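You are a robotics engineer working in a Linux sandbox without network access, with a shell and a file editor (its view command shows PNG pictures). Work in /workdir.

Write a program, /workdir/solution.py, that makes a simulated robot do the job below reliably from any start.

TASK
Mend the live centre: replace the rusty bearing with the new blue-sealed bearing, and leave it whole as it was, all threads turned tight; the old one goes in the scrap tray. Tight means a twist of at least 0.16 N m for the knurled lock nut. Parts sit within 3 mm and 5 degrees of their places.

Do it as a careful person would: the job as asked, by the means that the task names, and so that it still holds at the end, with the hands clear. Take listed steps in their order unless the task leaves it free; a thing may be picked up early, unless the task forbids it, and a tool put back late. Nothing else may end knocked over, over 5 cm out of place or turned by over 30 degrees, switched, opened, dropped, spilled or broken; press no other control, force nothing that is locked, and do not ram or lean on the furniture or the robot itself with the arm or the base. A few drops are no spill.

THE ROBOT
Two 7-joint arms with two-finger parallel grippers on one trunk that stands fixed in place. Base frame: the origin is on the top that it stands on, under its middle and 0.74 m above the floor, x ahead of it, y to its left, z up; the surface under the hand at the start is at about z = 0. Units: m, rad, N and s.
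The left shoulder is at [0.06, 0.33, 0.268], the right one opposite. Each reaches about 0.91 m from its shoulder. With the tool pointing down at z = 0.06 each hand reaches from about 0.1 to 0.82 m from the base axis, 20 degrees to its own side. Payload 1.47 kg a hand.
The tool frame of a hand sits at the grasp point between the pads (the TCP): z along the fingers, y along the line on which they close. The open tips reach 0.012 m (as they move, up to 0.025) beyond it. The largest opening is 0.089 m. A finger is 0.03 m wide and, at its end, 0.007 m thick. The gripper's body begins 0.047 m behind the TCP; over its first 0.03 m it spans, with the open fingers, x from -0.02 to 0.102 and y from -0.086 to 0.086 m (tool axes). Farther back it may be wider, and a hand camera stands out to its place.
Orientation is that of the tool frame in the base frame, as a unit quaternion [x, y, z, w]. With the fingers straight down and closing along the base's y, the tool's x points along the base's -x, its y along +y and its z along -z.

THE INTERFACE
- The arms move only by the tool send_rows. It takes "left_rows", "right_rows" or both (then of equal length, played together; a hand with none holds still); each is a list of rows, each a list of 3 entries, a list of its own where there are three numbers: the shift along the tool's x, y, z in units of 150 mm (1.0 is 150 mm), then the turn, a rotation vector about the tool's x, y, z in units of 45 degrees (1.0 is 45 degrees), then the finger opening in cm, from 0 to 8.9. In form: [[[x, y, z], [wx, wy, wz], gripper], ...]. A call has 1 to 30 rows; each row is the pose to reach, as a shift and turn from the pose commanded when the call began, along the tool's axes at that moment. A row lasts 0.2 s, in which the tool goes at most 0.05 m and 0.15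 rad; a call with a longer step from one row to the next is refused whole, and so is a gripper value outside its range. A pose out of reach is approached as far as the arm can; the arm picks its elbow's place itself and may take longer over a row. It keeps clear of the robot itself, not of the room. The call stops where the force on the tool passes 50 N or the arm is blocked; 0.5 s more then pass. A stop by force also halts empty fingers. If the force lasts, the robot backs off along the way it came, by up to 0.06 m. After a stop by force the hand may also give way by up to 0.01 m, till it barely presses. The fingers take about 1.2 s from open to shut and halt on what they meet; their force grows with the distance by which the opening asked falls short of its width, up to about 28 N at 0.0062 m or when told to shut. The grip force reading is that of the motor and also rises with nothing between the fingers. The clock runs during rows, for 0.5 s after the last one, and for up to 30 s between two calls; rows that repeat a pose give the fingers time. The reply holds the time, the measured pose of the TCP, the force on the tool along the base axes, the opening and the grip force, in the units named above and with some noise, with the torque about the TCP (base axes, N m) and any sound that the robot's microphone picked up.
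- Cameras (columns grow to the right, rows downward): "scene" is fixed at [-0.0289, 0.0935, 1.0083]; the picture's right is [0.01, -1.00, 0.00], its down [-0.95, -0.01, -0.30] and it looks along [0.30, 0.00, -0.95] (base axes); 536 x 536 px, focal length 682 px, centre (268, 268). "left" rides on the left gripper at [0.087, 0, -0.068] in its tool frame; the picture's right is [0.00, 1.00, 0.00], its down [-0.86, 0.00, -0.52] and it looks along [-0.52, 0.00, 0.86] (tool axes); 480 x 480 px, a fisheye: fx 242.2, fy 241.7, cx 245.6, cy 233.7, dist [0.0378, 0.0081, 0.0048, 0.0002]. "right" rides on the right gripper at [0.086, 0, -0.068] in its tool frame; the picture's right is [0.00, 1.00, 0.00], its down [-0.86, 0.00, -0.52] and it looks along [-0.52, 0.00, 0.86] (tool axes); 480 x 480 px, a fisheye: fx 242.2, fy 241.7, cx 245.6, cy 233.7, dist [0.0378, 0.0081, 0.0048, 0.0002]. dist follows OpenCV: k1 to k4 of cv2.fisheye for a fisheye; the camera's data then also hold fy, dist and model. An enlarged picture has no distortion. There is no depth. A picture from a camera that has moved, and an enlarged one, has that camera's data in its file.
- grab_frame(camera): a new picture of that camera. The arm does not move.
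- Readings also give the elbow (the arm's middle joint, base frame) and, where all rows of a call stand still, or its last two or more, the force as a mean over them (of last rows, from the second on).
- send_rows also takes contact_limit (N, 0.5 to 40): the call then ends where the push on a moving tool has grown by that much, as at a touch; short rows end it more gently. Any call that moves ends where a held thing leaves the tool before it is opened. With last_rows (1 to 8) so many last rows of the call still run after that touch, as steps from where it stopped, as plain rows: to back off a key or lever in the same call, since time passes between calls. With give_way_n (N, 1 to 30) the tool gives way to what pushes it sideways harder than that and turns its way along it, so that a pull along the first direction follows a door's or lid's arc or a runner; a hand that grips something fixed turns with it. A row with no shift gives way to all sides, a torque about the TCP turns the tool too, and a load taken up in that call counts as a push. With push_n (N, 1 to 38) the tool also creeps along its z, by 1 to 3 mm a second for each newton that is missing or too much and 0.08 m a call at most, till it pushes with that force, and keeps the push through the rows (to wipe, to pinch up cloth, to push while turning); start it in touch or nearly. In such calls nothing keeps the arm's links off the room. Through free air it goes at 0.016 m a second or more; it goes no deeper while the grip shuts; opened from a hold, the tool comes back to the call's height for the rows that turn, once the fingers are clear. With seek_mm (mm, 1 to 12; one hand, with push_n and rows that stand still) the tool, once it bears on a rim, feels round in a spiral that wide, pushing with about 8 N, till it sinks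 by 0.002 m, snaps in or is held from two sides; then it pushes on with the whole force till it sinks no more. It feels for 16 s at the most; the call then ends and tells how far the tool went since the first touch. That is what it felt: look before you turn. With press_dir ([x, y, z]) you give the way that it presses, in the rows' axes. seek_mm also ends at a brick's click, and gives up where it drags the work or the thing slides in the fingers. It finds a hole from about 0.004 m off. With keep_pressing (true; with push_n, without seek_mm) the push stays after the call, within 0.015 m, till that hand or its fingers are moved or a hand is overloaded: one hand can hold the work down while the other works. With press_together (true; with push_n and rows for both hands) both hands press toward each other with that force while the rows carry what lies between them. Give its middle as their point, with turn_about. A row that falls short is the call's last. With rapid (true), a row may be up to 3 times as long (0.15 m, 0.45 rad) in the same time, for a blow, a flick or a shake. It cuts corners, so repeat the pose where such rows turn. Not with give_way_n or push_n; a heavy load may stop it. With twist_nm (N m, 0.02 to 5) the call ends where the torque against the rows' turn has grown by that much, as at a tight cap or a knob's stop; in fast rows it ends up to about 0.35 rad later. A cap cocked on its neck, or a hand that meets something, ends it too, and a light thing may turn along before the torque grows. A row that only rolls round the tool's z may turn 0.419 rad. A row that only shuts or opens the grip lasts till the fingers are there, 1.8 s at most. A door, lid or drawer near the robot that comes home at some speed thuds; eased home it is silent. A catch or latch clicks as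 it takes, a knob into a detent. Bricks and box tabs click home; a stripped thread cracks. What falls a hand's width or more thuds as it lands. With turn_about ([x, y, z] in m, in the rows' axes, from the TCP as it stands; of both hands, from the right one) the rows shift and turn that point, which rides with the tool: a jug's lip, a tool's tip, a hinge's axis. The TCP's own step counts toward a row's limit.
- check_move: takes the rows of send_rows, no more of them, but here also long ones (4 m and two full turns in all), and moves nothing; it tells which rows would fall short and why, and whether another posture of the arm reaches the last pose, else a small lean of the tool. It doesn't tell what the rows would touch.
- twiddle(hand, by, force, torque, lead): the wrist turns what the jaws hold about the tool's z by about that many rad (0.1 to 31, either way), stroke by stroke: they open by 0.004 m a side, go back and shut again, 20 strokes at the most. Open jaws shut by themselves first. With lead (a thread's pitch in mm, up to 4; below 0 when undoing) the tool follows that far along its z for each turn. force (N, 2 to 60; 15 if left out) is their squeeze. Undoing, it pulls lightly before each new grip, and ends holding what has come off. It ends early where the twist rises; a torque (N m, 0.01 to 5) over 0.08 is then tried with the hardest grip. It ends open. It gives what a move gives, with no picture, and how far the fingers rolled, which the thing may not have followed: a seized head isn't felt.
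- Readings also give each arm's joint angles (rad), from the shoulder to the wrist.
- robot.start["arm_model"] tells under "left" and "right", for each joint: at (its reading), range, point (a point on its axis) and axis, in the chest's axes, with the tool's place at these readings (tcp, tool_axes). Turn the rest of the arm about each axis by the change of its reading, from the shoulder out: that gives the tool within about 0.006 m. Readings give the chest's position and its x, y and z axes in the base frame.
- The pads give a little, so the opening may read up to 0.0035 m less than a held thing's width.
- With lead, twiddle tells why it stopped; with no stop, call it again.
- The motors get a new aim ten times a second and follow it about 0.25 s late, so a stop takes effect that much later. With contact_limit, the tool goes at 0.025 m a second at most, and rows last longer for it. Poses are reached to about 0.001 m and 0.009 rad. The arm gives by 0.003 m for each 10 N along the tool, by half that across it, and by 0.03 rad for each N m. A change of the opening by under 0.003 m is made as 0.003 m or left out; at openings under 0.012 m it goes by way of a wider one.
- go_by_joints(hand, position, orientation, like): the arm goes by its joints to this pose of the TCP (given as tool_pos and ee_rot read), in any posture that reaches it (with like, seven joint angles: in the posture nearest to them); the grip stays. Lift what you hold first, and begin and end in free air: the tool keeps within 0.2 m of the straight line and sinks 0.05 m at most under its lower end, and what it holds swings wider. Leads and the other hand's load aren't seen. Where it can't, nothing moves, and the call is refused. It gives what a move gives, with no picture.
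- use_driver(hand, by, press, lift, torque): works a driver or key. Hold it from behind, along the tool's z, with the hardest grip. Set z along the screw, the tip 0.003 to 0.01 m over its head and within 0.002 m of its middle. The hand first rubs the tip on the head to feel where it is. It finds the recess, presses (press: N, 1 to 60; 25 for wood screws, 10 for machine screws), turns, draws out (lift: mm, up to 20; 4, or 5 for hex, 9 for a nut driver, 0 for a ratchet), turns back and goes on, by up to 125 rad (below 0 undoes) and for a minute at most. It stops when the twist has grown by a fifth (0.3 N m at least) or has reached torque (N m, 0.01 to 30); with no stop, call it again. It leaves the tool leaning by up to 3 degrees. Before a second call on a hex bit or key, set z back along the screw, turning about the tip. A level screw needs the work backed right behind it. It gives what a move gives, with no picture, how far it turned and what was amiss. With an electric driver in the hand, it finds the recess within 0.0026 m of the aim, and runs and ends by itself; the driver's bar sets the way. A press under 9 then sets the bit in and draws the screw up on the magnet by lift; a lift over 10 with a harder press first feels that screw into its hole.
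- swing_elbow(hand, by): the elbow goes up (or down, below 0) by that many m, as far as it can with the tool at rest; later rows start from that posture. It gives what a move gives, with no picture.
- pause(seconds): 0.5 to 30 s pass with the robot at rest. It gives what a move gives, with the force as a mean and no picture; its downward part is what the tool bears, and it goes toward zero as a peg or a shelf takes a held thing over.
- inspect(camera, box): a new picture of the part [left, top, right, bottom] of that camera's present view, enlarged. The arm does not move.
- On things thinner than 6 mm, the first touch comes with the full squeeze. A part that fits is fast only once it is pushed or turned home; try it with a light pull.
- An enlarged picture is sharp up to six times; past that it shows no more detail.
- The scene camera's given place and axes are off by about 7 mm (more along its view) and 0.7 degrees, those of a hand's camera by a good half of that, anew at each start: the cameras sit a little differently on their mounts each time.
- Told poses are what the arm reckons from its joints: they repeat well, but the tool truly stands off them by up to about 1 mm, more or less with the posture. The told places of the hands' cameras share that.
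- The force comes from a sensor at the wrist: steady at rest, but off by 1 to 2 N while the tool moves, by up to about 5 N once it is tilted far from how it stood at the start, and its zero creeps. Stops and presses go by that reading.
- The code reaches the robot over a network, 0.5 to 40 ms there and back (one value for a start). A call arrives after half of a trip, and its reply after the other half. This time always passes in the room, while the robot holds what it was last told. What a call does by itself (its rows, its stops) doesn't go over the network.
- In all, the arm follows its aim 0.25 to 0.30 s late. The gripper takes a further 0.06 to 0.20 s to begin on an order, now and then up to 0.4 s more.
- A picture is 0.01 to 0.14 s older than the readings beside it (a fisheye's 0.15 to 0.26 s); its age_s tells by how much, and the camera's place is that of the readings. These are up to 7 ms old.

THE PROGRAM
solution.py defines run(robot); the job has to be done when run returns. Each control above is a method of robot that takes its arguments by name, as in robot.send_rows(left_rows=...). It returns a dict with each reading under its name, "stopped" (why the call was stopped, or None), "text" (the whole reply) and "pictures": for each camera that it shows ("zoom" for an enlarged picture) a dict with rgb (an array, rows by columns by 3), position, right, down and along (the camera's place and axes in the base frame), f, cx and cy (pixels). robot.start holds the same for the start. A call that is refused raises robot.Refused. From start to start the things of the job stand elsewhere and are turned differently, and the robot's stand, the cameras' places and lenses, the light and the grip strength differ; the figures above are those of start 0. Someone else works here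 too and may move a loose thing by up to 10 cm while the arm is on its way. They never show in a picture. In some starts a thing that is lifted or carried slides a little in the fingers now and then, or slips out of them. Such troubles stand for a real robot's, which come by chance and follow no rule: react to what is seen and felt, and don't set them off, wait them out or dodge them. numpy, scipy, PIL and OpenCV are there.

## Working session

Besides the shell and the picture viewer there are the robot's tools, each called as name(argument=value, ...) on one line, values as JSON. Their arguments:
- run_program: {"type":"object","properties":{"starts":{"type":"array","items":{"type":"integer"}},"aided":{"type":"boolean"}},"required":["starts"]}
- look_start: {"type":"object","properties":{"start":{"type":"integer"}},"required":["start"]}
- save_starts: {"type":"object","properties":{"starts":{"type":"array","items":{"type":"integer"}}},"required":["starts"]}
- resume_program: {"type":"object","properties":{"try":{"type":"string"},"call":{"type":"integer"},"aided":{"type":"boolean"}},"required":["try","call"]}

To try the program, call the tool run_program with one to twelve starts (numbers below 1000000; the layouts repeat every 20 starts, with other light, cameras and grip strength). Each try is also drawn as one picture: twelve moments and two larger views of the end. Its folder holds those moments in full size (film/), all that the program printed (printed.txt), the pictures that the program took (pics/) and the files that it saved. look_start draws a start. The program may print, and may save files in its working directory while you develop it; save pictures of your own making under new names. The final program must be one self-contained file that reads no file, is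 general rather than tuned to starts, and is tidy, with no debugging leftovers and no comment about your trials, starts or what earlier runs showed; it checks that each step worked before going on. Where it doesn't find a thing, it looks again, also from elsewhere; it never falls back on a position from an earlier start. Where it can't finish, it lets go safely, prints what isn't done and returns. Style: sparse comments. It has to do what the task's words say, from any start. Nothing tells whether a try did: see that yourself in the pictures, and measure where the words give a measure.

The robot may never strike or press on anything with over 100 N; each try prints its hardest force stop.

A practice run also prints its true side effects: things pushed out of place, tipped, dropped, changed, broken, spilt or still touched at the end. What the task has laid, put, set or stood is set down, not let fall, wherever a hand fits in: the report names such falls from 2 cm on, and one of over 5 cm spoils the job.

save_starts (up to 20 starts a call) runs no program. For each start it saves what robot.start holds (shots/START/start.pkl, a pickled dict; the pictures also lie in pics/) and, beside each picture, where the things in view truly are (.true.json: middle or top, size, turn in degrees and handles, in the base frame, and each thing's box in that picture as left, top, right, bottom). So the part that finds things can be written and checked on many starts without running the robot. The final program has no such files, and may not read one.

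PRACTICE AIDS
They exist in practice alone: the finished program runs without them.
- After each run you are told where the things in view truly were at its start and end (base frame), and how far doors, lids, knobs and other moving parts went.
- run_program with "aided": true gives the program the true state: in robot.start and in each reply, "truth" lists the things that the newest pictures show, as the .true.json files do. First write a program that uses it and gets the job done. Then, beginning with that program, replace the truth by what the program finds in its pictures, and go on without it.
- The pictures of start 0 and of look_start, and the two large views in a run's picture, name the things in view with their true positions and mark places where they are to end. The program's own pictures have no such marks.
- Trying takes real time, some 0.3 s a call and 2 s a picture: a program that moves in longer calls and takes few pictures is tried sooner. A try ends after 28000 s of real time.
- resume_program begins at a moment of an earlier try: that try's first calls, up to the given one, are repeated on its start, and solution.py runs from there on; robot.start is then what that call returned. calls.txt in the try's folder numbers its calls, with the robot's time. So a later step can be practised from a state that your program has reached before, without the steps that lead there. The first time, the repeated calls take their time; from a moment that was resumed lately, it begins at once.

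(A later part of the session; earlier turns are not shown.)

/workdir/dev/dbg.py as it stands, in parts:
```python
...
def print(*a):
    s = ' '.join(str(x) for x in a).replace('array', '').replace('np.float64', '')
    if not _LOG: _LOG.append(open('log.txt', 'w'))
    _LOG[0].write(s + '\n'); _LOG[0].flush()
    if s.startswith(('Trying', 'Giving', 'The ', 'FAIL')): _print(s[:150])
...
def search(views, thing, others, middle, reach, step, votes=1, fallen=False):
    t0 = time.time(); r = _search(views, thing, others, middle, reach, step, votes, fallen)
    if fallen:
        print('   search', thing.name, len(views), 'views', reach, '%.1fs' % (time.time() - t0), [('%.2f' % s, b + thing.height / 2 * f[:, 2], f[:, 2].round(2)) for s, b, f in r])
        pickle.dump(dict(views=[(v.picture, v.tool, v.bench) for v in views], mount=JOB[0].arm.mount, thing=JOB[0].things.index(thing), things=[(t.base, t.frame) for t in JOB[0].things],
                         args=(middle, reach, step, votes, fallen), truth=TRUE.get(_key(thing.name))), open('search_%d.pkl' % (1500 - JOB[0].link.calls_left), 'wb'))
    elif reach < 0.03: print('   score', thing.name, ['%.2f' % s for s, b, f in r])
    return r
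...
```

```bash
cd /workdir; grep -n "REFUSED" runs/023_start74/log.txt | cut -c1-260 | awk 'NR<4 || NR%25==0'; grep -c REFUSED runs/0{18,20,23}_*/log.txt; tail -150 runs/023_start74/log.txt | uniq -c | cut -c1-200 | tail -70
```

```text
168:      REFUSED go_by_joints it found no way there; nothing moved
169:      REFUSED go_by_joints it found no way there; nothing moved
170:      REFUSED go_by_joints it found no way there; nothing moved
684:      REFUSED go_by_joints it found no way there; nothing moved
1031:      REFUSED go_by_joints it found no way there; nothing moved
1066:      REFUSED go_by_joints it found no way there; nothing moved
1095:      REFUSED go_by_joints it found no way there; nothing moved
runs/023_start61/log.txt:5
runs/023_start64/log.txt:0
runs/023_start65/log.txt:3
runs/023_start67/log.txt:0
runs/023_start68/log.txt:1
runs/023_start74/log.txt:115
      1       #852 1246.7 send3 p=[0.1418, -0.0561, 0.1511] yaw=-157 tilt=0.2 F=[-0.5, 0.3, -0.2] Tz=-0.010 w=0.0239  
      1    felt lock nut False -6.1 mm over its seat
      1 >> hunt lock nut t=1247 #852
      1       #853 1248.1 go_b p=[0.0186, 0.0325, 0.3007] yaw=-120 tilt=0.3 F=[-0.3, 0.0, -0.3] Tz=0.000 w=0.0239  
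      1       #855 1249.7 go_b p=[0.0189, 0.0327, 0.4203] yaw=-120 tilt=0.1 F=[-0.6, 0.3, -0.4] Tz=0.000 w=0.0239  
      1       #856 1251.7 go_b p=[-0.0311, 0.1193, 0.4198] yaw=180 tilt=0.3 F=[-0.3, 0.2, -0.2] Tz=0.000 w=0.0239  
      1       #857 1252.9 go_b p=[-0.0313, 0.1185, 0.2997] yaw=180 tilt=0.4 F=[-0.3, -0.3, -0.7] Tz=0.010 w=0.0239  
      1       #859 1254.2 go_b p=[-0.0312, 0.119, 0.3303] yaw=180 tilt=0.3 F=[-0.6, 0.2, -0.4] Tz=0.000 w=0.0239  
      1       #860 1258.0 go_b p=[0.1693, 0.1191, 0.3298] yaw=0 tilt=0.2 F=[-0.5, 0.2, -0.4] Tz=0.000 w=0.0239  
      1       #861 1259.0 go_b p=[0.169, 0.1187, 0.3002] yaw=0 tilt=0.2 F=[-0.5, 0.3, -0.1] Tz=0.000 w=0.0239  
      1       #863 1261.3 go_b p=[0.1184, 0.0326, 0.3005] yaw=-60 tilt=0.4 F=[-0.4, 0.2, -0.2] Tz=0.000 w=0.0239  
      1    search lock nut 4 views 0.5 7.8s [('0.93', ([0.0928, 0.0832, 0.0148]), ([0.38, 0.92, 0.  ])), ('0.50', ([0.0354, 0.0379, 0.0148]), ([0., 1., 0.])), ('0.47', ([ 0.1368, -0.0368,  0.0288]), (
      1       #865 1270.5 go_b p=[0.1322, 0.0148, 0.2208] yaw=-60 tilt=0.1 F=[-0.4, 0.0, -0.4] Tz=0.010 w=0.0239  
      1       #868 1276.0 go_b p=[0.014, 0.0839, 0.2202] yaw=180 tilt=0.2 F=[-0.2, 0.3, -0.5] Tz=0.010 w=0.0239  
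      1       #871 1277.9 go_b p=[0.0135, 0.0831, 0.4203] yaw=180 tilt=0.1 F=[-0.4, 0.1, -0.2] Tz=0.010 w=0.0239  
      1       #872 1279.9 go_b p=[0.0538, 0.0145, 0.4201] yaw=-120 tilt=0.4 F=[-0.4, 0.2, -0.3] Tz=0.000 w=0.0239  
      1       #873 1281.3 go_b p=[0.0533, 0.0154, 0.2201] yaw=-120 tilt=0.4 F=[-0.3, 0.3, -0.1] Tz=0.010 w=0.0239  
      1       #876 1282.6 go_b p=[0.0533, 0.0152, 0.25] yaw=-120 tilt=0.1 F=[-0.4, 0.3, -0.6] Tz=0.000 w=0.0239  
      1       REFUSED go_by_joints it found no way there; nothing moved
      1       #877 1283.6 go_b p=[0.0532, 0.015, 0.3303] yaw=-120 tilt=0.3 F=[-0.4, 0.2, -0.5] Tz=0.000 w=0.0239  
      1       #878 1288.1 go_b p=[0.2325, 0.1594, 0.3304] yaw=28 tilt=0.0 F=[-0.6, -0.1, -0.1] Tz=0.000 w=0.0239  
      1       #881 1290.3 go_b p=[0.2281, 0.0006, 0.3305] yaw=-31 tilt=0.3 F=[-0.3, 0.3, -0.2] Tz=0.000 w=0.0239  
      1    search lock nut 5 views 0.018082233602167163 0.2s [('0.89', ([0.0882, 0.085 , 0.0065]), ([0., 0., 1.]))]
      1    examine lock nut True [0.0928 0.0832 0.0148] est [0.0882 0.085  0.    ] true [0.089, 0.085, 0.007] tilt 180 z [0.0, 0.013] @1290 err [-0.8  0.  -0.5] [0. 0. 1.]
      1 The hunt ends: lock nut at [0.088 0.085 0.006] tilt 0 true ([0.089, 0.085, 0.007], 180)
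      1 >> fit_on lock nut t=1290 #883
      1 >> pick_up lock nut t=1290 #883
      1       #884 1292.2 send1 p=[0.2281, 0.0007, 0.3304] yaw=-31 tilt=0.1 F=[-0.4, 0.3, -0.5] Tz=0.000 w=0.0540  
      1       #885 1293.9 go_b p=[0.0447, 0.1027, 0.1341] yaw=-22 tilt=23.0 F=[0.2, 0.0, -0.2] Tz=0.000 w=0.0540  
      1    hover right [0.0442 0.1032 0.1345] strain 1.03 q [ 1.716  0.162  0.051  2.124 -0.379  1.115  2.372]
      1    score lock nut ['0.98']
      1    score lock nut ['0.51']
      1    share 1.00
      1    confirm lock nut True est [0.0883 0.0852 0.    ] true [0.089, 0.085, 0.007] tilt 180 z [0.0, 0.013] @1294 err [-0.7  0.2 -0.5]
      1       #889 1295.1 send1 p=[0.0446, 0.1033, 0.1347] yaw=-23 tilt=23.1 F=[0.1, 0.2, -0.2] Tz=-0.010 w=0.0540  
      1    hover right [0.0443 0.1034 0.1345] strain 0.98 q [ 1.716  0.164  0.051  2.119 -0.379  1.121  2.374]
      1       #891 1296.2 send3 p=[0.0758, 0.0901, 0.054] yaw=-23 tilt=23.1 F=[0.0, 0.5, -0.3] Tz=-0.020 w=0.0540  
      1       #892 1298.6 send9 p=[0.084, 0.087, 0.0313] yaw=-23 tilt=22.9 F=[0.1, 0.4, -0.2] Tz=-0.020 w=0.0540 {'contact_limit': 5} 
      1       #893 1300.4 send2 p=[0.0839, 0.0871, 0.0314] yaw=-23 tilt=23.0 F=[-0.1, 0.3, -0.4] Tz=0.000 w=0.0300  
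      1       #894 1302.5 send8 p=[0.0438, 0.1033, 0.1346] yaw=-23 tilt=23.0 F=[0.1, 0.1, -0.9] Tz=-0.010 w=0.0300  
      1 >> park lock nut t=1302 #894
      2       REFUSED go_by_joints it found no way there; nothing moved
      1       #895 1303.7 go_b p=[0.0444, 0.1032, 0.1703] yaw=-23 tilt=22.9 F=[-0.1, -0.1, -0.7] Tz=0.000 w=0.0300  
      3       REFUSED go_by_joints it found no way there; nothing moved
      1       #896 1304.7 go_b p=[0.0446, 0.1033, 0.2] yaw=-23 tilt=22.9 F=[0.1, 0.4, -0.9] Tz=-0.020 w=0.0300  
      5       REFUSED go_by_joints it found no way there; nothing moved
      1 Trying again: the hand cannot get there.
      1 >> recover lock nut t=1305 #896
      1 >> fit_on lock nut t=1305 #896
      1 >> park lock nut t=1305 #896
     14       REFUSED go_by_joints it found no way there; nothing moved
      1 Trying again: the hand cannot get there.
      1 >> recover lock nut t=1305 #896
      1 >> fit_on lock nut t=1305 #896
      1 >> park lock nut t=1305 #896
     14       REFUSED go_by_joints it found no way there; nothing moved
      1 Trying again: the hand cannot get there.
      1 >> recover lock nut t=1305 #896
      1 >> fit_on lock nut t=1305 #896
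      1 >> park lock nut t=1305 #896
     14       REFUSED go_by_joints it found no way there; nothing moved
      1 Trying again: the hand cannot get there.
      1 Giving up: the lock nut could not be handled. Not done: fit the lock nut; fit the cone head.
      1 >> park lock nut t=1305 #896
     14       REFUSED go_by_joints it found no way there; nothing moved
      1       #897 1314.0 send30 p=[0.0438, 0.1036, 0.1105] yaw=-23 tilt=22.9 F=[-0.1, 0.2, -0.8] Tz=0.000 w=0.0300 {'contact_limit': 4} 
      1       #898 1320.4 send30 p=[0.044, 0.104, 0.0313] yaw=-23 tilt=23.0 F=[0.0, -0.3, 0.3] Tz=-0.010 w=0.0300 {'contact_limit': 4} stopped in row 29 (right hand): the force on the tool change
      1       #899 1321.8 send2 p=[0.044, 0.1031, 0.0311] yaw=-23 tilt=23.0 F=[0.0, 0.3, -0.2] Tz=-0.010 w=0.0440  
      1       #900 1323.9 send8 p=[0.0052, 0.1192, 0.1313] yaw=-23 tilt=23.0 F=[0.1, 0.2, -0.6] Tz=-0.020 w=0.0440  
      1       #901 1325.7 send6 p=[-0.0267, 0.1323, 0.2128] yaw=-23 tilt=23.0 F=[0.1, 0.2, -0.5] Tz=-0.020 w=0.0440  grep: runs/018_*/log.txt: No such file or directory
grep: runs/020_*/log.txt: No such file or directory
```

```bash
cd /workdir; python3 - <<'E'
import re,glob,collections,numpy as np
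R={'cone':.052,'lock':.0296,'red':.035,'spacer':.03,'rusty':.042,'blue':.042}
W=collections.defaultdict(list)
for f in glob.glob('runs/0[12]*/log.txt'):
    cur=None
    for l in open(f):
        m=re.match(r'>> (\w+) (\w+)',l)
        if m and m.group(2) in R: cur=m.group(2)
        m=re.search(r'go_b.* w=([\d.]+)',l)
        if m and cur:
            w=float(m.group(1))-R[cur]
            if abs(w)<0.006: W[cur].append(round(w*1000,1))
for k,v in W.items(): print(k,sorted(collections.Counter(v).items()))
E
grep -n "search\|hunt\|examine" runs/023_start68/log.txt | cut -c1-420 | tail -12;  grep -n "search\|hunt\|examine" runs/023_start67/log.txt | cut -c1-420 | tail -14; ls runs/023_start68/search* runs/023_start67/search*
```

```text
cone [(-0.3, 1), (-0.2, 2), (-0.1, 1), (0.0, 4), (0.1, 3)]
lock [(-5.7, 57), (-5.6, 12), (-5.3, 15), (-0.5, 1), (-0.4, 1), (-0.3, 3), (-0.2, 1), (-0.1, 4), (0.0, 1), (0.4, 2)]
red [(-0.6, 4), (-0.2, 2), (-0.1, 2)]
spacer [(-6.0, 59), (-0.5, 1), (0.0, 5), (0.1, 1), (2.4, 1)]
rusty [(-0.9, 3), (-0.1, 1), (0.0, 4), (1.9, 5), (4.1, 1)]
blue [(-0.7, 3), (-0.4, 2), (0.0, 17)]
198:>> hunt red bearing t=300 #183
205:   search red bearing 6 views 0.5 0.8s [('0.92', ([0.1902, 0.0761, 0.0055]), ([0., 0., 1.])), ('0.24', ([ 0.2582, -0.3199,  0.0175]), ([0.92, 0.38, 0.  ])), ('0.21', ([ 0.2066, -0.3168,  0.0175]), ([-0.38,  0.92,  0.  ])), ('0.20', ([ 0.1755, -0.3155,  0.0055]), ([0., 0., 1.]))]
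213:   search red bearing 5 views 0.01917196816392207 0.2s [('0.96', ([0.189 , 0.0756, 0.0055]), ([0., 0., 1.]))]
214:   examine red bearing True [0.1902 0.0761 0.0055] est [0.189  0.0756 0.    ] true [0.19, 0.076, 0.006] tilt 180 z [0.0, 0.011] @329 err [-1.  -0.4 -0.5] [0. 0. 1.]
215:The hunt ends: red bearing at [0.189 0.076 0.006] tilt 0 true ([0.19, 0.076, 0.006], 180)
241:>> hunt red bearing t=351 #230
249:   search red bearing 5 views 0.5 0.3s [('0.26', ([ 0.2583, -0.3198,  0.0175]), ([0.92, 0.38, 0.  ])), ('0.25', ([0.1863, 0.0802, 0.0175]), ([-0.71,  0.71,  0.  ])), ('0.21', ([ 0.1463, -0.3518,  0.0175]), ([-0.92,  0.38,  0.  ])), ('0.20', ([ 0.2743, -0.3518,  0.0175]), ([0.92, 0.38, 0.  ]))]
255:   search red bearing 5 views 0.5 0.7s [('0.23', ([ 0.214 , -0.3181,  0.0175]), ([0., 1., 0.])), ('0.21', ([ 0.18  , -0.3151,  0.0175]), ([-0.71,  0.71,  0.  ])), ('0.21', ([ 0.2367, -0.4741,  0.0175]), ([-0.92,  0.38,  0.  ])), ('0.21', ([ 0.27  , -0.3901,  0.0182]), ([-0.91,  0.  ,  0.41]))]
259:   search red bearing 3 views 0.5 0.2s [('0.21', ([ 0.2365, -0.3176,  0.0055]), ([0., 0., 1.])), ('0.21', ([ 0.2696, -0.4325,  0.0175]), ([0., 1., 0.])), ('0.21', ([ 0.2689, -0.34  ,  0.0175]), ([-0.38,  0.92,  0.  ])), ('0.21', ([ 0.2665, -0.3806,  0.0175]), ([0.38, 0.92, 0.  ]))]
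265:   search red bearing 3 views 0.5 0.4s [('0.22', ([ 0.1536, -0.4504,  0.0175]), ([0.71, 0.71, 0.  ])), ('0.22', ([ 0.1896, -0.3176,  0.0175]), ([0.92, 0.38, 0.  ])), ('0.21', ([ 0.2616, -0.4536,  0.0175]), ([-0.71,  0.71,  0.  ])), ('0.21', ([ 0.2696, -0.4096,  0.0175]), ([0., 1., 0.]))]
270:   search red bearing 4 views 0.5 0.2s []
276:   search red bearing 2 views 0.5 0.1s []
415:   examine blue bearing True [0.1587 0.5578 0.0128] est [0.1586 0.5579 0.0072] true [0.157, 0.558, 0.015] tilt 29 z [-0.005, 0.034] @583 err [-0.4 -0.1 -2.2] [-0.3429  0.      0.9394]
416:The hunt ends: blue bearing at [0.157 0.558 0.013] tilt 20 true ([0.157, 0.558, 0.015], 29)
441:>> hunt blue bearing t=613 #433
448:   search blue bearing 6 views 0.5 1.1s [('0.98', ([0.1301, 0.5056, 0.006 ]), ([0., 0., 1.])), ('0.37', ([0.1741, 0.5176, 0.035 ]), ([1., 0., 0.])), ('0.35', ([0.1741, 0.4736, 0.035 ]), ([1., 0., 0.])), ('0.35', ([0.2421, 0.5656, 0.035 ]), ([0.92, 0.38, 0.  ]))]
456:   search blue bearing 5 views 0.020920164833920778 0.1s [('1.00', ([0.1327, 0.5056, 0.006 ]), ([0., 0., 1.]))]
457:   examine blue bearing True [0.1301 0.5056 0.006 ] est [0.1327 0.5056 0.    ] true [0.132, 0.506, 0.006] tilt 180 z [0.0, 0.012] @640 err [ 0.7 -0.4  0. ] [0. 0. 1.]
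458:The hunt ends: blue bearing at [0.133 0.506 0.006] tilt 0 true ([0.132, 0.506, 0.006], 180)
546:>> hunt spacer t=756 #530
553:   search spacer 6 views 0.5 2.8s []
560:   search spacer 6 views 0.5 2.6s []
565:   search spacer 2 views 0.5 0.1s [('0.35', ([ 0.2493, -0.1199,  0.015 ]), ([0.71, 0.71, 0.  ])), ('0.23', ([ 0.2293, -0.0939,  0.015 ]), ([0.71, 0.71, 0.  ]))]
573:   search spacer 5 views 0.5 2.6s [('0.21', ([ 0.2211, -0.1045,  0.0174]), ([-0.84, -0.35,  0.41]))]
578:   search spacer 4 views 0.5 1.6s [('0.30', ([0.3064, 1.0752, 0.015 ]), ([-0.92,  0.38,  0.  ]))]
585:   search spacer 6 views 0.5 1.0s []
runs/023_start67/search_170.pkl
runs/023_start67/search_197.pkl
runs/023_start67/search_245.pkl
runs/023_start67/search_263.pkl
runs/023_start67/search_295.pkl
runs/023_start67/search_312.pkl
runs/023_start67/search_402.pkl
runs/023_start67/search_417.pkl
runs/023_start67/search_445.pkl
runs/023_start67/search_462.pkl
runs/023_start67/search_542.pkl
runs/023_start67/search_554.pkl
runs/023_start67/search_560.pkl
runs/023_start67/search_572.pkl
runs/023_start67/search_58.pkl
runs/023_start67/search_580.pkl
runs/023_start67/search_592.pkl
runs/023_start67/search_76.pkl
runs/023_start68/search_195.pkl
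runs/023_start68/search_212.pkl
runs/023_start68/search_242.pkl
runs/023_start68/search_252.pkl
runs/023_start68/search_258.pkl
runs/023_start68/search_266.pkl
runs/023_start68/search_274.pkl
runs/023_start68/search_280.pkl
runs/023_start68/search_70.pkl
runs/023_start68/search_85.pkl
```

```bash
cd /workdir; python3 dev/t20.py 023_start68 242 "[0.1863,0.0802,0.0175]" 0.04
```

```text
[(np.float64(0.25), array([0.188, 0.08 , 0.018]), array([-0.707,  0.707,  0.   ]))]
```

View /workdir/dev/o.png

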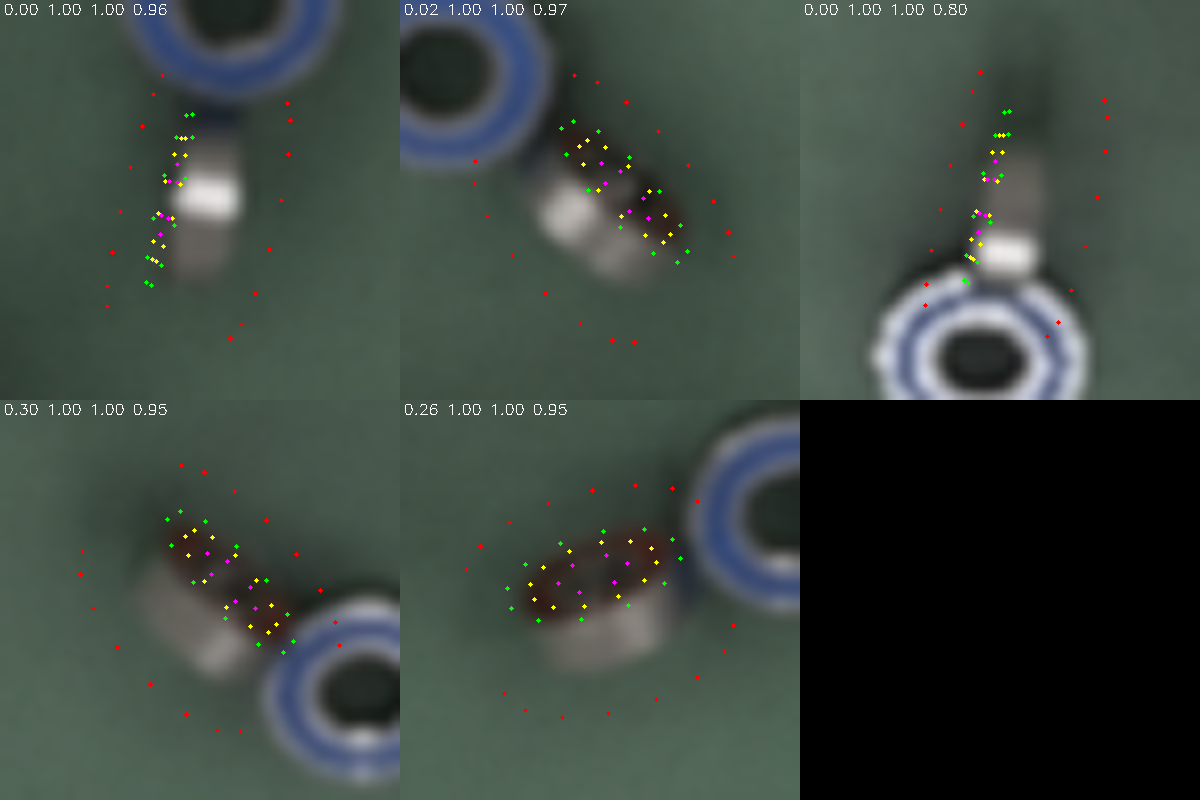

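```bash
cd /workdir; grep -n -B42 -m2 "not felt to land" runs/023_start64/log.txt | cut -c1-230 | tail -62; ls runs/023_start64 runs/023_start64/film
```

```text
278-Trying again: the spacer has slipped out.
279->> recover spacer t=416 #267
280-      #268 418.1 send1 p=[0.3157, 0.0874, 0.1408] yaw=56 tilt=0.3 F=[0.4, 0.1, 0.3] Tz=-0.010 w=0.0460  
281-      #269 418.9 send1 p=[0.3158, 0.0874, 0.1553] yaw=56 tilt=0.3 F=[0.3, 0.1, -0.2] Tz=-0.010 w=0.0460  
282-      #270 420.2 send1 p=[0.3157, 0.0873, 0.1553] yaw=56 tilt=0.3 F=[0.3, 0.1, 0.2] Tz=-0.010 w=0.0240  
283-      #271 421.2 go_b p=[0.2601, 0.1604, 0.1561] yaw=67 tilt=0.3 F=[0.7, 0.6, 0.0] Tz=0.010 w=0.0240  
284-   hover right [0.2601 0.1599 0.1555] strain 0.00 q [ 1.155  0.269  0.031  1.915 -0.017  0.956  0.021]
285-      #273 426.6 send24 p=[0.2605, 0.1597, 0.0849] yaw=67 tilt=0.3 F=[0.3, -0.1, 0.4] Tz=0.000 w=0.0240 {'contact_limit': 5} 
286-      #274 428.2 send5 p=[0.2595, 0.1599, 0.155] yaw=67 tilt=0.3 F=[0.2, 0.1, 0.1] Tz=-0.010 w=0.0240  
287-   felt spacer False -6.1 mm over its seat
288->> hunt spacer t=428 #274
289-      #275 431.1 go_b p=[0.3658, 0.0006, 0.2999] yaw=-60 tilt=0.1 F=[0.1, -0.1, 0.1] Tz=-0.010 w=0.0240  
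290-      #277 433.4 go_b p=[0.4162, 0.0874, 0.2996] yaw=0 tilt=0.1 F=[0.5, 0.0, 0.0] Tz=0.000 w=0.0240  
291-      #279 435.6 go_b p=[0.3655, 0.1741, 0.2998] yaw=60 tilt=0.1 F=[0.4, 0.0, 0.0] Tz=0.000 w=0.0240  
292-      #281 437.8 go_b p=[0.2656, 0.1739, 0.2994] yaw=120 tilt=0.2 F=[0.3, 0.1, 0.0] Tz=0.000 w=0.0240  
293-      #283 440.1 go_b p=[0.2159, 0.0874, 0.3003] yaw=180 tilt=0.2 F=[0.1, 0.1, 0.1] Tz=0.000 w=0.0240  
294-   search spacer 5 views 0.5 2.4s [('0.71', ([ 0.3238, -0.0966,  0.015 ]), ([-0.38,  0.92,  0.  ]))]
295-      #285 444.4 go_b p=[0.246, -0.0971, 0.2199] yaw=-180 tilt=0.2 F=[0.4, 0.5, 0.3] Tz=0.000 w=0.0240  
296-      #288 446.9 go_b p=[0.285, -0.0297, 0.2195] yaw=120 tilt=0.3 F=[0.3, 0.0, 0.4] Tz=0.010 w=0.0240  
297-      #291 449.1 go_b p=[0.3631, -0.0295, 0.2201] yaw=60 tilt=0.2 F=[0.0, -0.1, 0.2] Tz=0.000 w=0.0240  
298-      #294 450.4 go_b p=[0.3628, -0.0293, 0.2506] yaw=60 tilt=0.3 F=[0.2, -0.1, 0.2] Tz=0.000 w=0.0240  
299-      #295 452.2 go_b p=[0.4014, -0.0966, 0.25] yaw=0 tilt=0.2 F=[0.0, 0.2, 0.2] Tz=0.000 w=0.0240  
300-      #296 453.0 go_b p=[0.4013, -0.097, 0.2196] yaw=0 tilt=0.4 F=[0.4, 0.3, 0.2] Tz=0.010 w=0.0240  
301-      #299 456.6 go_b p=[0.2851, -0.1633, 0.2197] yaw=-120 tilt=0.3 F=[0.3, 0.3, 0.2] Tz=0.000 w=0.0240  
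302-   search spacer 5 views 0.018746427842267953 0.3s [('0.83', ([ 0.3245, -0.0974,  0.015 ]), ([-0.38,  0.92,  0.  ]))]
303-   examine spacer True [ 0.3238 -0.0966  0.015 ] est [ 0.328  -0.1057  0.015 ] true [0.324, -0.098, 0.015] tilt 90 z [-0.003, 0.032] @457 err [0.5 0.6 0. ] [-0.3827  0.9239  0.    ]
304-The hunt ends: spacer at [ 0.325 -0.097  0.015] tilt 90 true ([0.324, -0.098, 0.015], 90)
305->> take_off spacer t=457 #301
306->> pick_up spacer t=457 #301
307-      #302 458.6 send1 p=[0.285, -0.1635, 0.2198] yaw=-120 tilt=0.2 F=[0.1, 0.1, 0.1] Tz=0.000 w=0.0540  
308-      #303 460.4 go_b p=[0.3, -0.0378, 0.1295] yaw=-68 tilt=31.7 F=[0.0, 0.1, -0.2] Tz=-0.010 w=0.0540  
309-   hover right [ 0.2998 -0.0378  0.1299] strain 0.00 q [ 1.007  0.112  0.11   2.224 -0.445  1.229  2.539]
310-      #305 461.6 send3 p=[0.3133, -0.072, 0.07] yaw=-68 tilt=31.6 F=[-0.1, 0.1, -0.2] Tz=-0.010 w=0.0540  
311-      #306 465.0 send14 p=[0.3217, -0.092, 0.0344] yaw=-68 tilt=31.6 F=[-0.1, 0.1, 0.0] Tz=-0.030 w=0.0544 {'contact_limit': 5} 
312-      #307 470.8 send2 p=[0.3217, -0.0917, 0.0349] yaw=-68 tilt=31.6 F=[0.8, 0.3, 1.3] Tz=-0.030 w=0.0324  
313-      #308 472.9 send8 p=[0.2992, -0.0381, 0.1298] yaw=-68 tilt=31.6 F=[0.2, 0.3, -1.3] Tz=-0.050 w=0.0324  
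314->> park spacer t=473 #308
315-      #309 475.3 go_b p=[0.3578, -0.0288, 0.1314] yaw=-90 tilt=26.0 F=[0.7, -0.5, -0.9] Tz=0.050 w=0.0324  
316-   hover right [ 0.3575 -0.0289  0.132 ] strain 0.00 q [ 0.7   -0.134  0.005  2.585  0.757  0.506  1.637]
317-   PEEK  spacer true-expected (tool axes, mm) [ 1.6 -1.1  2.5] tilt 148 z [0.096, 0.13] @475
318-      #312 476.8 send3 p=[0.3577, 0.009, 0.0537] yaw=-90 tilt=25.6 F=[-0.5, 0.0, 2.7] Tz=-0.040 w=0.0324  
319-      #313 478.5 send11 p=[0.3575, 0.0126, 0.0442] yaw=-90 tilt=25.6 F=[0.3, -0.7, 0.1] Tz=0.050 w=0.0324 {'contact_limit': 4} stopped in row 6 (right hand): the force on the tool changed
320:Trying again: the spacer was not felt to land.
321->> recover spacer t=478 #313
322-      #314 480.6 send7 p=[0.3576, -0.0292, 0.1316] yaw=-90 tilt=25.6 F=[0.4, -0.1, -1.1] Tz=0.030 w=0.0324  
323->> take_off spacer t=481 #314
324->> park spacer t=481 #314
325-      #315 481.6 send1 p=[0.3575, -0.0289, 0.132] yaw=-90 tilt=25.9 F=[0.4, -0.1, -0.9] Tz=0.020 w=0.0324  
326-   hover right [ 0.3575 -0.0289  0.132 ] strain 0.00 q [ 0.698 -0.134  0.003  2.581  0.749  0.517  1.646]
327-   PEEK  spacer true-expected (tool axes, mm) [ 2.2 -1.6  1.7] tilt 147 z [0.097, 0.131] @482
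328-      #318 483.1 send3 p=[0.3574, 0.0101, 0.0541] yaw=-90 tilt=25.9 F=[0.2, -0.2, -1.1] Tz=0.040 w=0.0324  
329-      #319 484.9 send11 p=[0.3577, 0.0147, 0.0443] yaw=-90 tilt=25.8 F=[0.6, -1.1, 0.7] Tz=0.090 w=0.0324 {'contact_limit': 4} stopped in row 7 (right hand): the force on the tool changed
330:Trying again: the spacer was not felt to land.
runs/023_start64:
calls.txt
film
film.png
log.txt
pics
printed.txt
room.png
search_164.pkl
search_181.pkl
search_209.pkl
search_224.pkl
search_284.pkl
search_301.pkl
search_53.pkl
search_70.pkl
solution.py
state_145.pkl
state_181.pkl
state_188.pkl
state_224.pkl
state_237.pkl
state_244.pkl
state_251.pkl
state_258.pkl
state_26.pkl
state_265.pkl
state_301.pkl
state_308.pkl
state_314.pkl
state_32.pkl
state_320.pkl
state_326.pkl
state_332.pkl
state_338.pkl
state_70.pkl
state_84.pkl
state_91.pkl

runs/023_start64/film:
00_0s.png
01_26s.png
02_59s.png
03_83s.png
04_112s.png
05_144s.png
06_185s.png
07_234s.png
08_297s.png
09_351s.png
10_436s.png
11_523s.png
```

View /workdir/runs/023_start64/film.png

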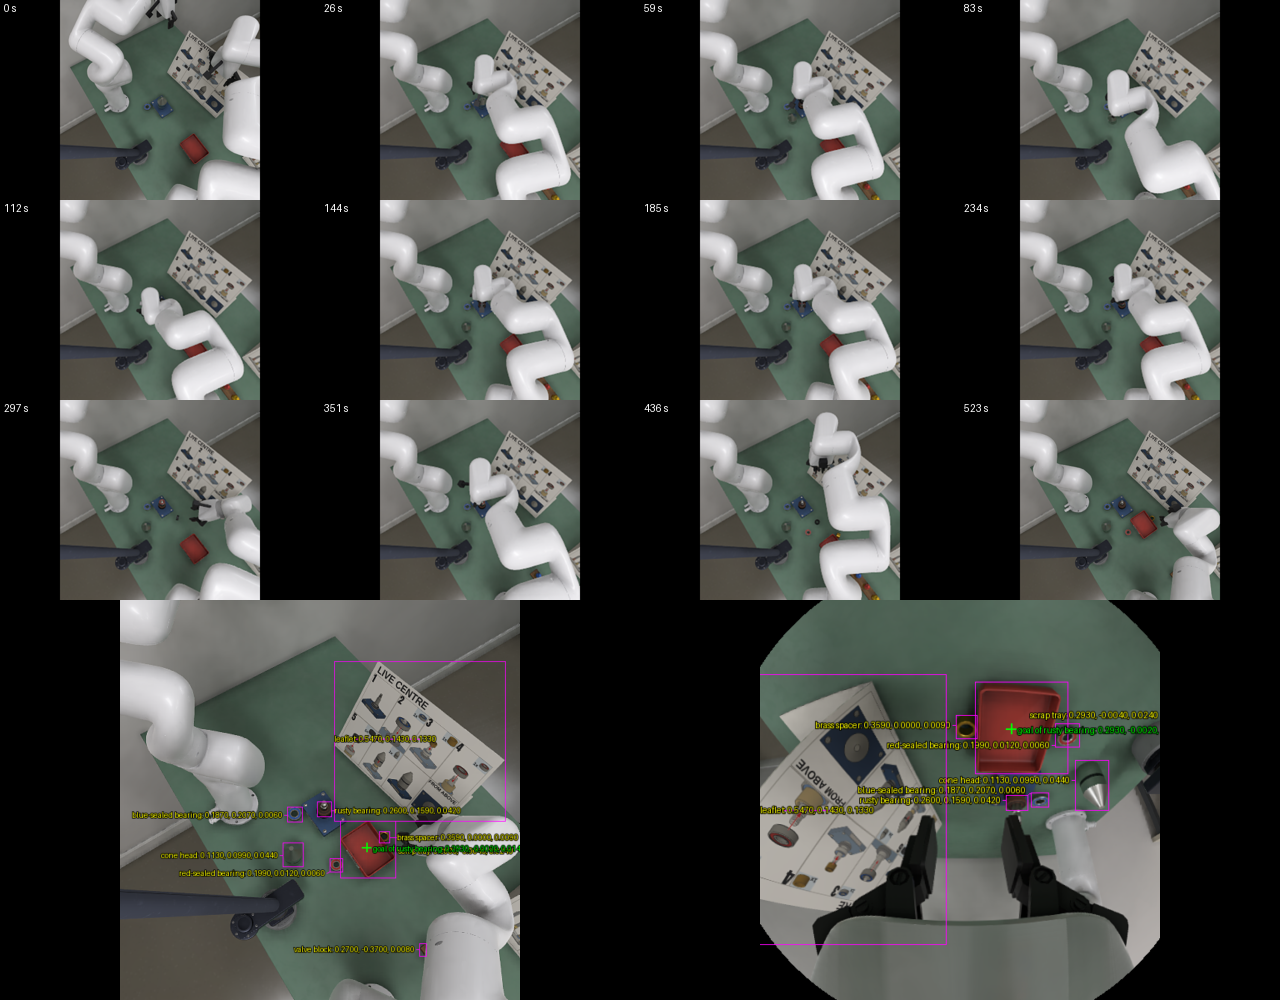

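```bash
cd /workdir; ls runs/023_start64/pics | tail -8; python3 dev/t14.py 023_start64 301; tail -30 runs/023_start64/log.txt | cut -c1-200
```

```text
369_right.json
369_right.png
375_right.json
375_right.png
381_right.json
381_right.png
388_right.json
388_right.png
/workdir/runs/023_start64/search_301.pkl spacer [('0.83', array([ 0.325, -0.097,  0.015]), array([-0.383,  0.924,  0.   ]))]
>> take_off spacer t=500 #332
>> park spacer t=500 #332
      #333 500.5 send1 p=[0.3572, -0.0298, 0.1315] yaw=-90 tilt=25.7 F=[0.7, -0.2, -1.1] Tz=0.040 w=0.0324  
   hover right [ 0.3575 -0.0289  0.132 ] strain 0.00 q [ 0.677 -0.14   0.03   2.588  0.75   0.506  1.644]
   PEEK  spacer true-expected (tool axes, mm) [ 1.6 -1.7  2.6] tilt 147 z [0.096, 0.13] @500
      #336 502.0 send3 p=[0.358, 0.0088, 0.0532] yaw=-90 tilt=25.7 F=[0.1, -0.1, -1.1] Tz=0.010 w=0.0324  
      #337 503.7 send10 p=[0.3575, 0.0132, 0.0446] yaw=-90 tilt=25.8 F=[0.8, -0.3, 0.1] Tz=0.020 w=0.0324 {'contact_limit': 4} stopped in row 5 (right hand): the force on the tool changed
Trying again: the spacer was not felt to land.
>> recover spacer t=504 #337
      #338 505.6 send7 p=[0.3568, -0.0297, 0.1296] yaw=-90 tilt=25.7 F=[0.6, -0.3, -1.3] Tz=0.040 w=0.0324  
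>> take_off spacer t=506 #338
>> park spacer t=506 #338
      #339 506.6 send1 p=[0.3582, -0.0294, 0.1313] yaw=-90 tilt=26.0 F=[0.6, -0.2, -1.1] Tz=0.040 w=0.0324  
   hover right [ 0.3575 -0.0289  0.132 ] strain 0.00 q [ 0.668 -0.133  0.031  2.581  0.763  0.515  1.632]
   PEEK  spacer true-expected (tool axes, mm) [ 2.  -0.9  2.2] tilt 148 z [0.096, 0.13] @507
      #342 508.4 send3 p=[0.3573, 0.0081, 0.0527] yaw=-90 tilt=25.7 F=[0.5, -0.4, -0.8] Tz=0.040 w=0.0324  
      #343 510.2 send11 p=[0.358, 0.013, 0.0442] yaw=-90 tilt=25.6 F=[0.9, -0.4, 1.0] Tz=0.040 w=0.0324 {'contact_limit': 4} stopped in row 6 (right hand): the force on the tool changed
Trying again: the spacer was not felt to land.
Giving up: the spacer could not be handled. Not done: take off the spacer; put the rusty bearing in the scrap tray; fit the blue bearing; fit the spacer; fit the red bearing; fit the lock nut; fit the
      #344 512.3 send7 p=[0.3577, -0.0296, 0.1303] yaw=-90 tilt=25.7 F=[0.4, -0.1, -0.8] Tz=0.030 w=0.0324  
>> park spacer t=512 #344
      #345 513.3 send1 p=[0.3568, -0.029, 0.1315] yaw=-90 tilt=26.2 F=[0.4, -0.6, -1.1] Tz=0.030 w=0.0324  
   hover right [ 0.3575 -0.0289  0.132 ] strain 0.00 q [ 0.67  -0.138  0.037  2.588  0.77   0.506  1.628]
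   PEEK  spacer true-expected (tool axes, mm) [ 1.6 -1.1  2.7] tilt 148 z [0.096, 0.13] @513
      #348 514.8 send3 p=[0.3568, 0.0089, 0.0531] yaw=-90 tilt=26.1 F=[0.2, 0.0, -0.9] Tz=0.030 w=0.0324  
      #349 516.5 send11 p=[0.357, 0.0135, 0.0444] yaw=-90 tilt=26.1 F=[0.8, -0.3, 0.9] Tz=0.030 w=0.0324 {'contact_limit': 4} stopped in row 6 (right hand): the force on the tool changed
      #350 517.5 send15 p=[0.357, 0.0132, 0.0443] yaw=-90 tilt=26.2 F=[0.7, -0.4, 1.2] Tz=0.020 w=0.0324 {'contact_limit': 4} stopped in row 2 (right hand): the force on the tool changed
      #351 518.6 send2 p=[0.357, 0.0132, 0.0443] yaw=-90 tilt=26.2 F=[0.6, -0.6, 0.3] Tz=0.040 w=0.0436  
      #352 520.8 send7 p=[0.3567, -0.0292, 0.1316] yaw=-90 tilt=26.2 F=[0.6, -0.7, 0.3] Tz=0.040 w=0.0436  
      #353 522.5 send6 p=[0.3569, -0.0688, 0.2115] yaw=-90 tilt=26.1 F=[0.4, -0.3, 0.1] Tz=0.030 w=0.0436  
```

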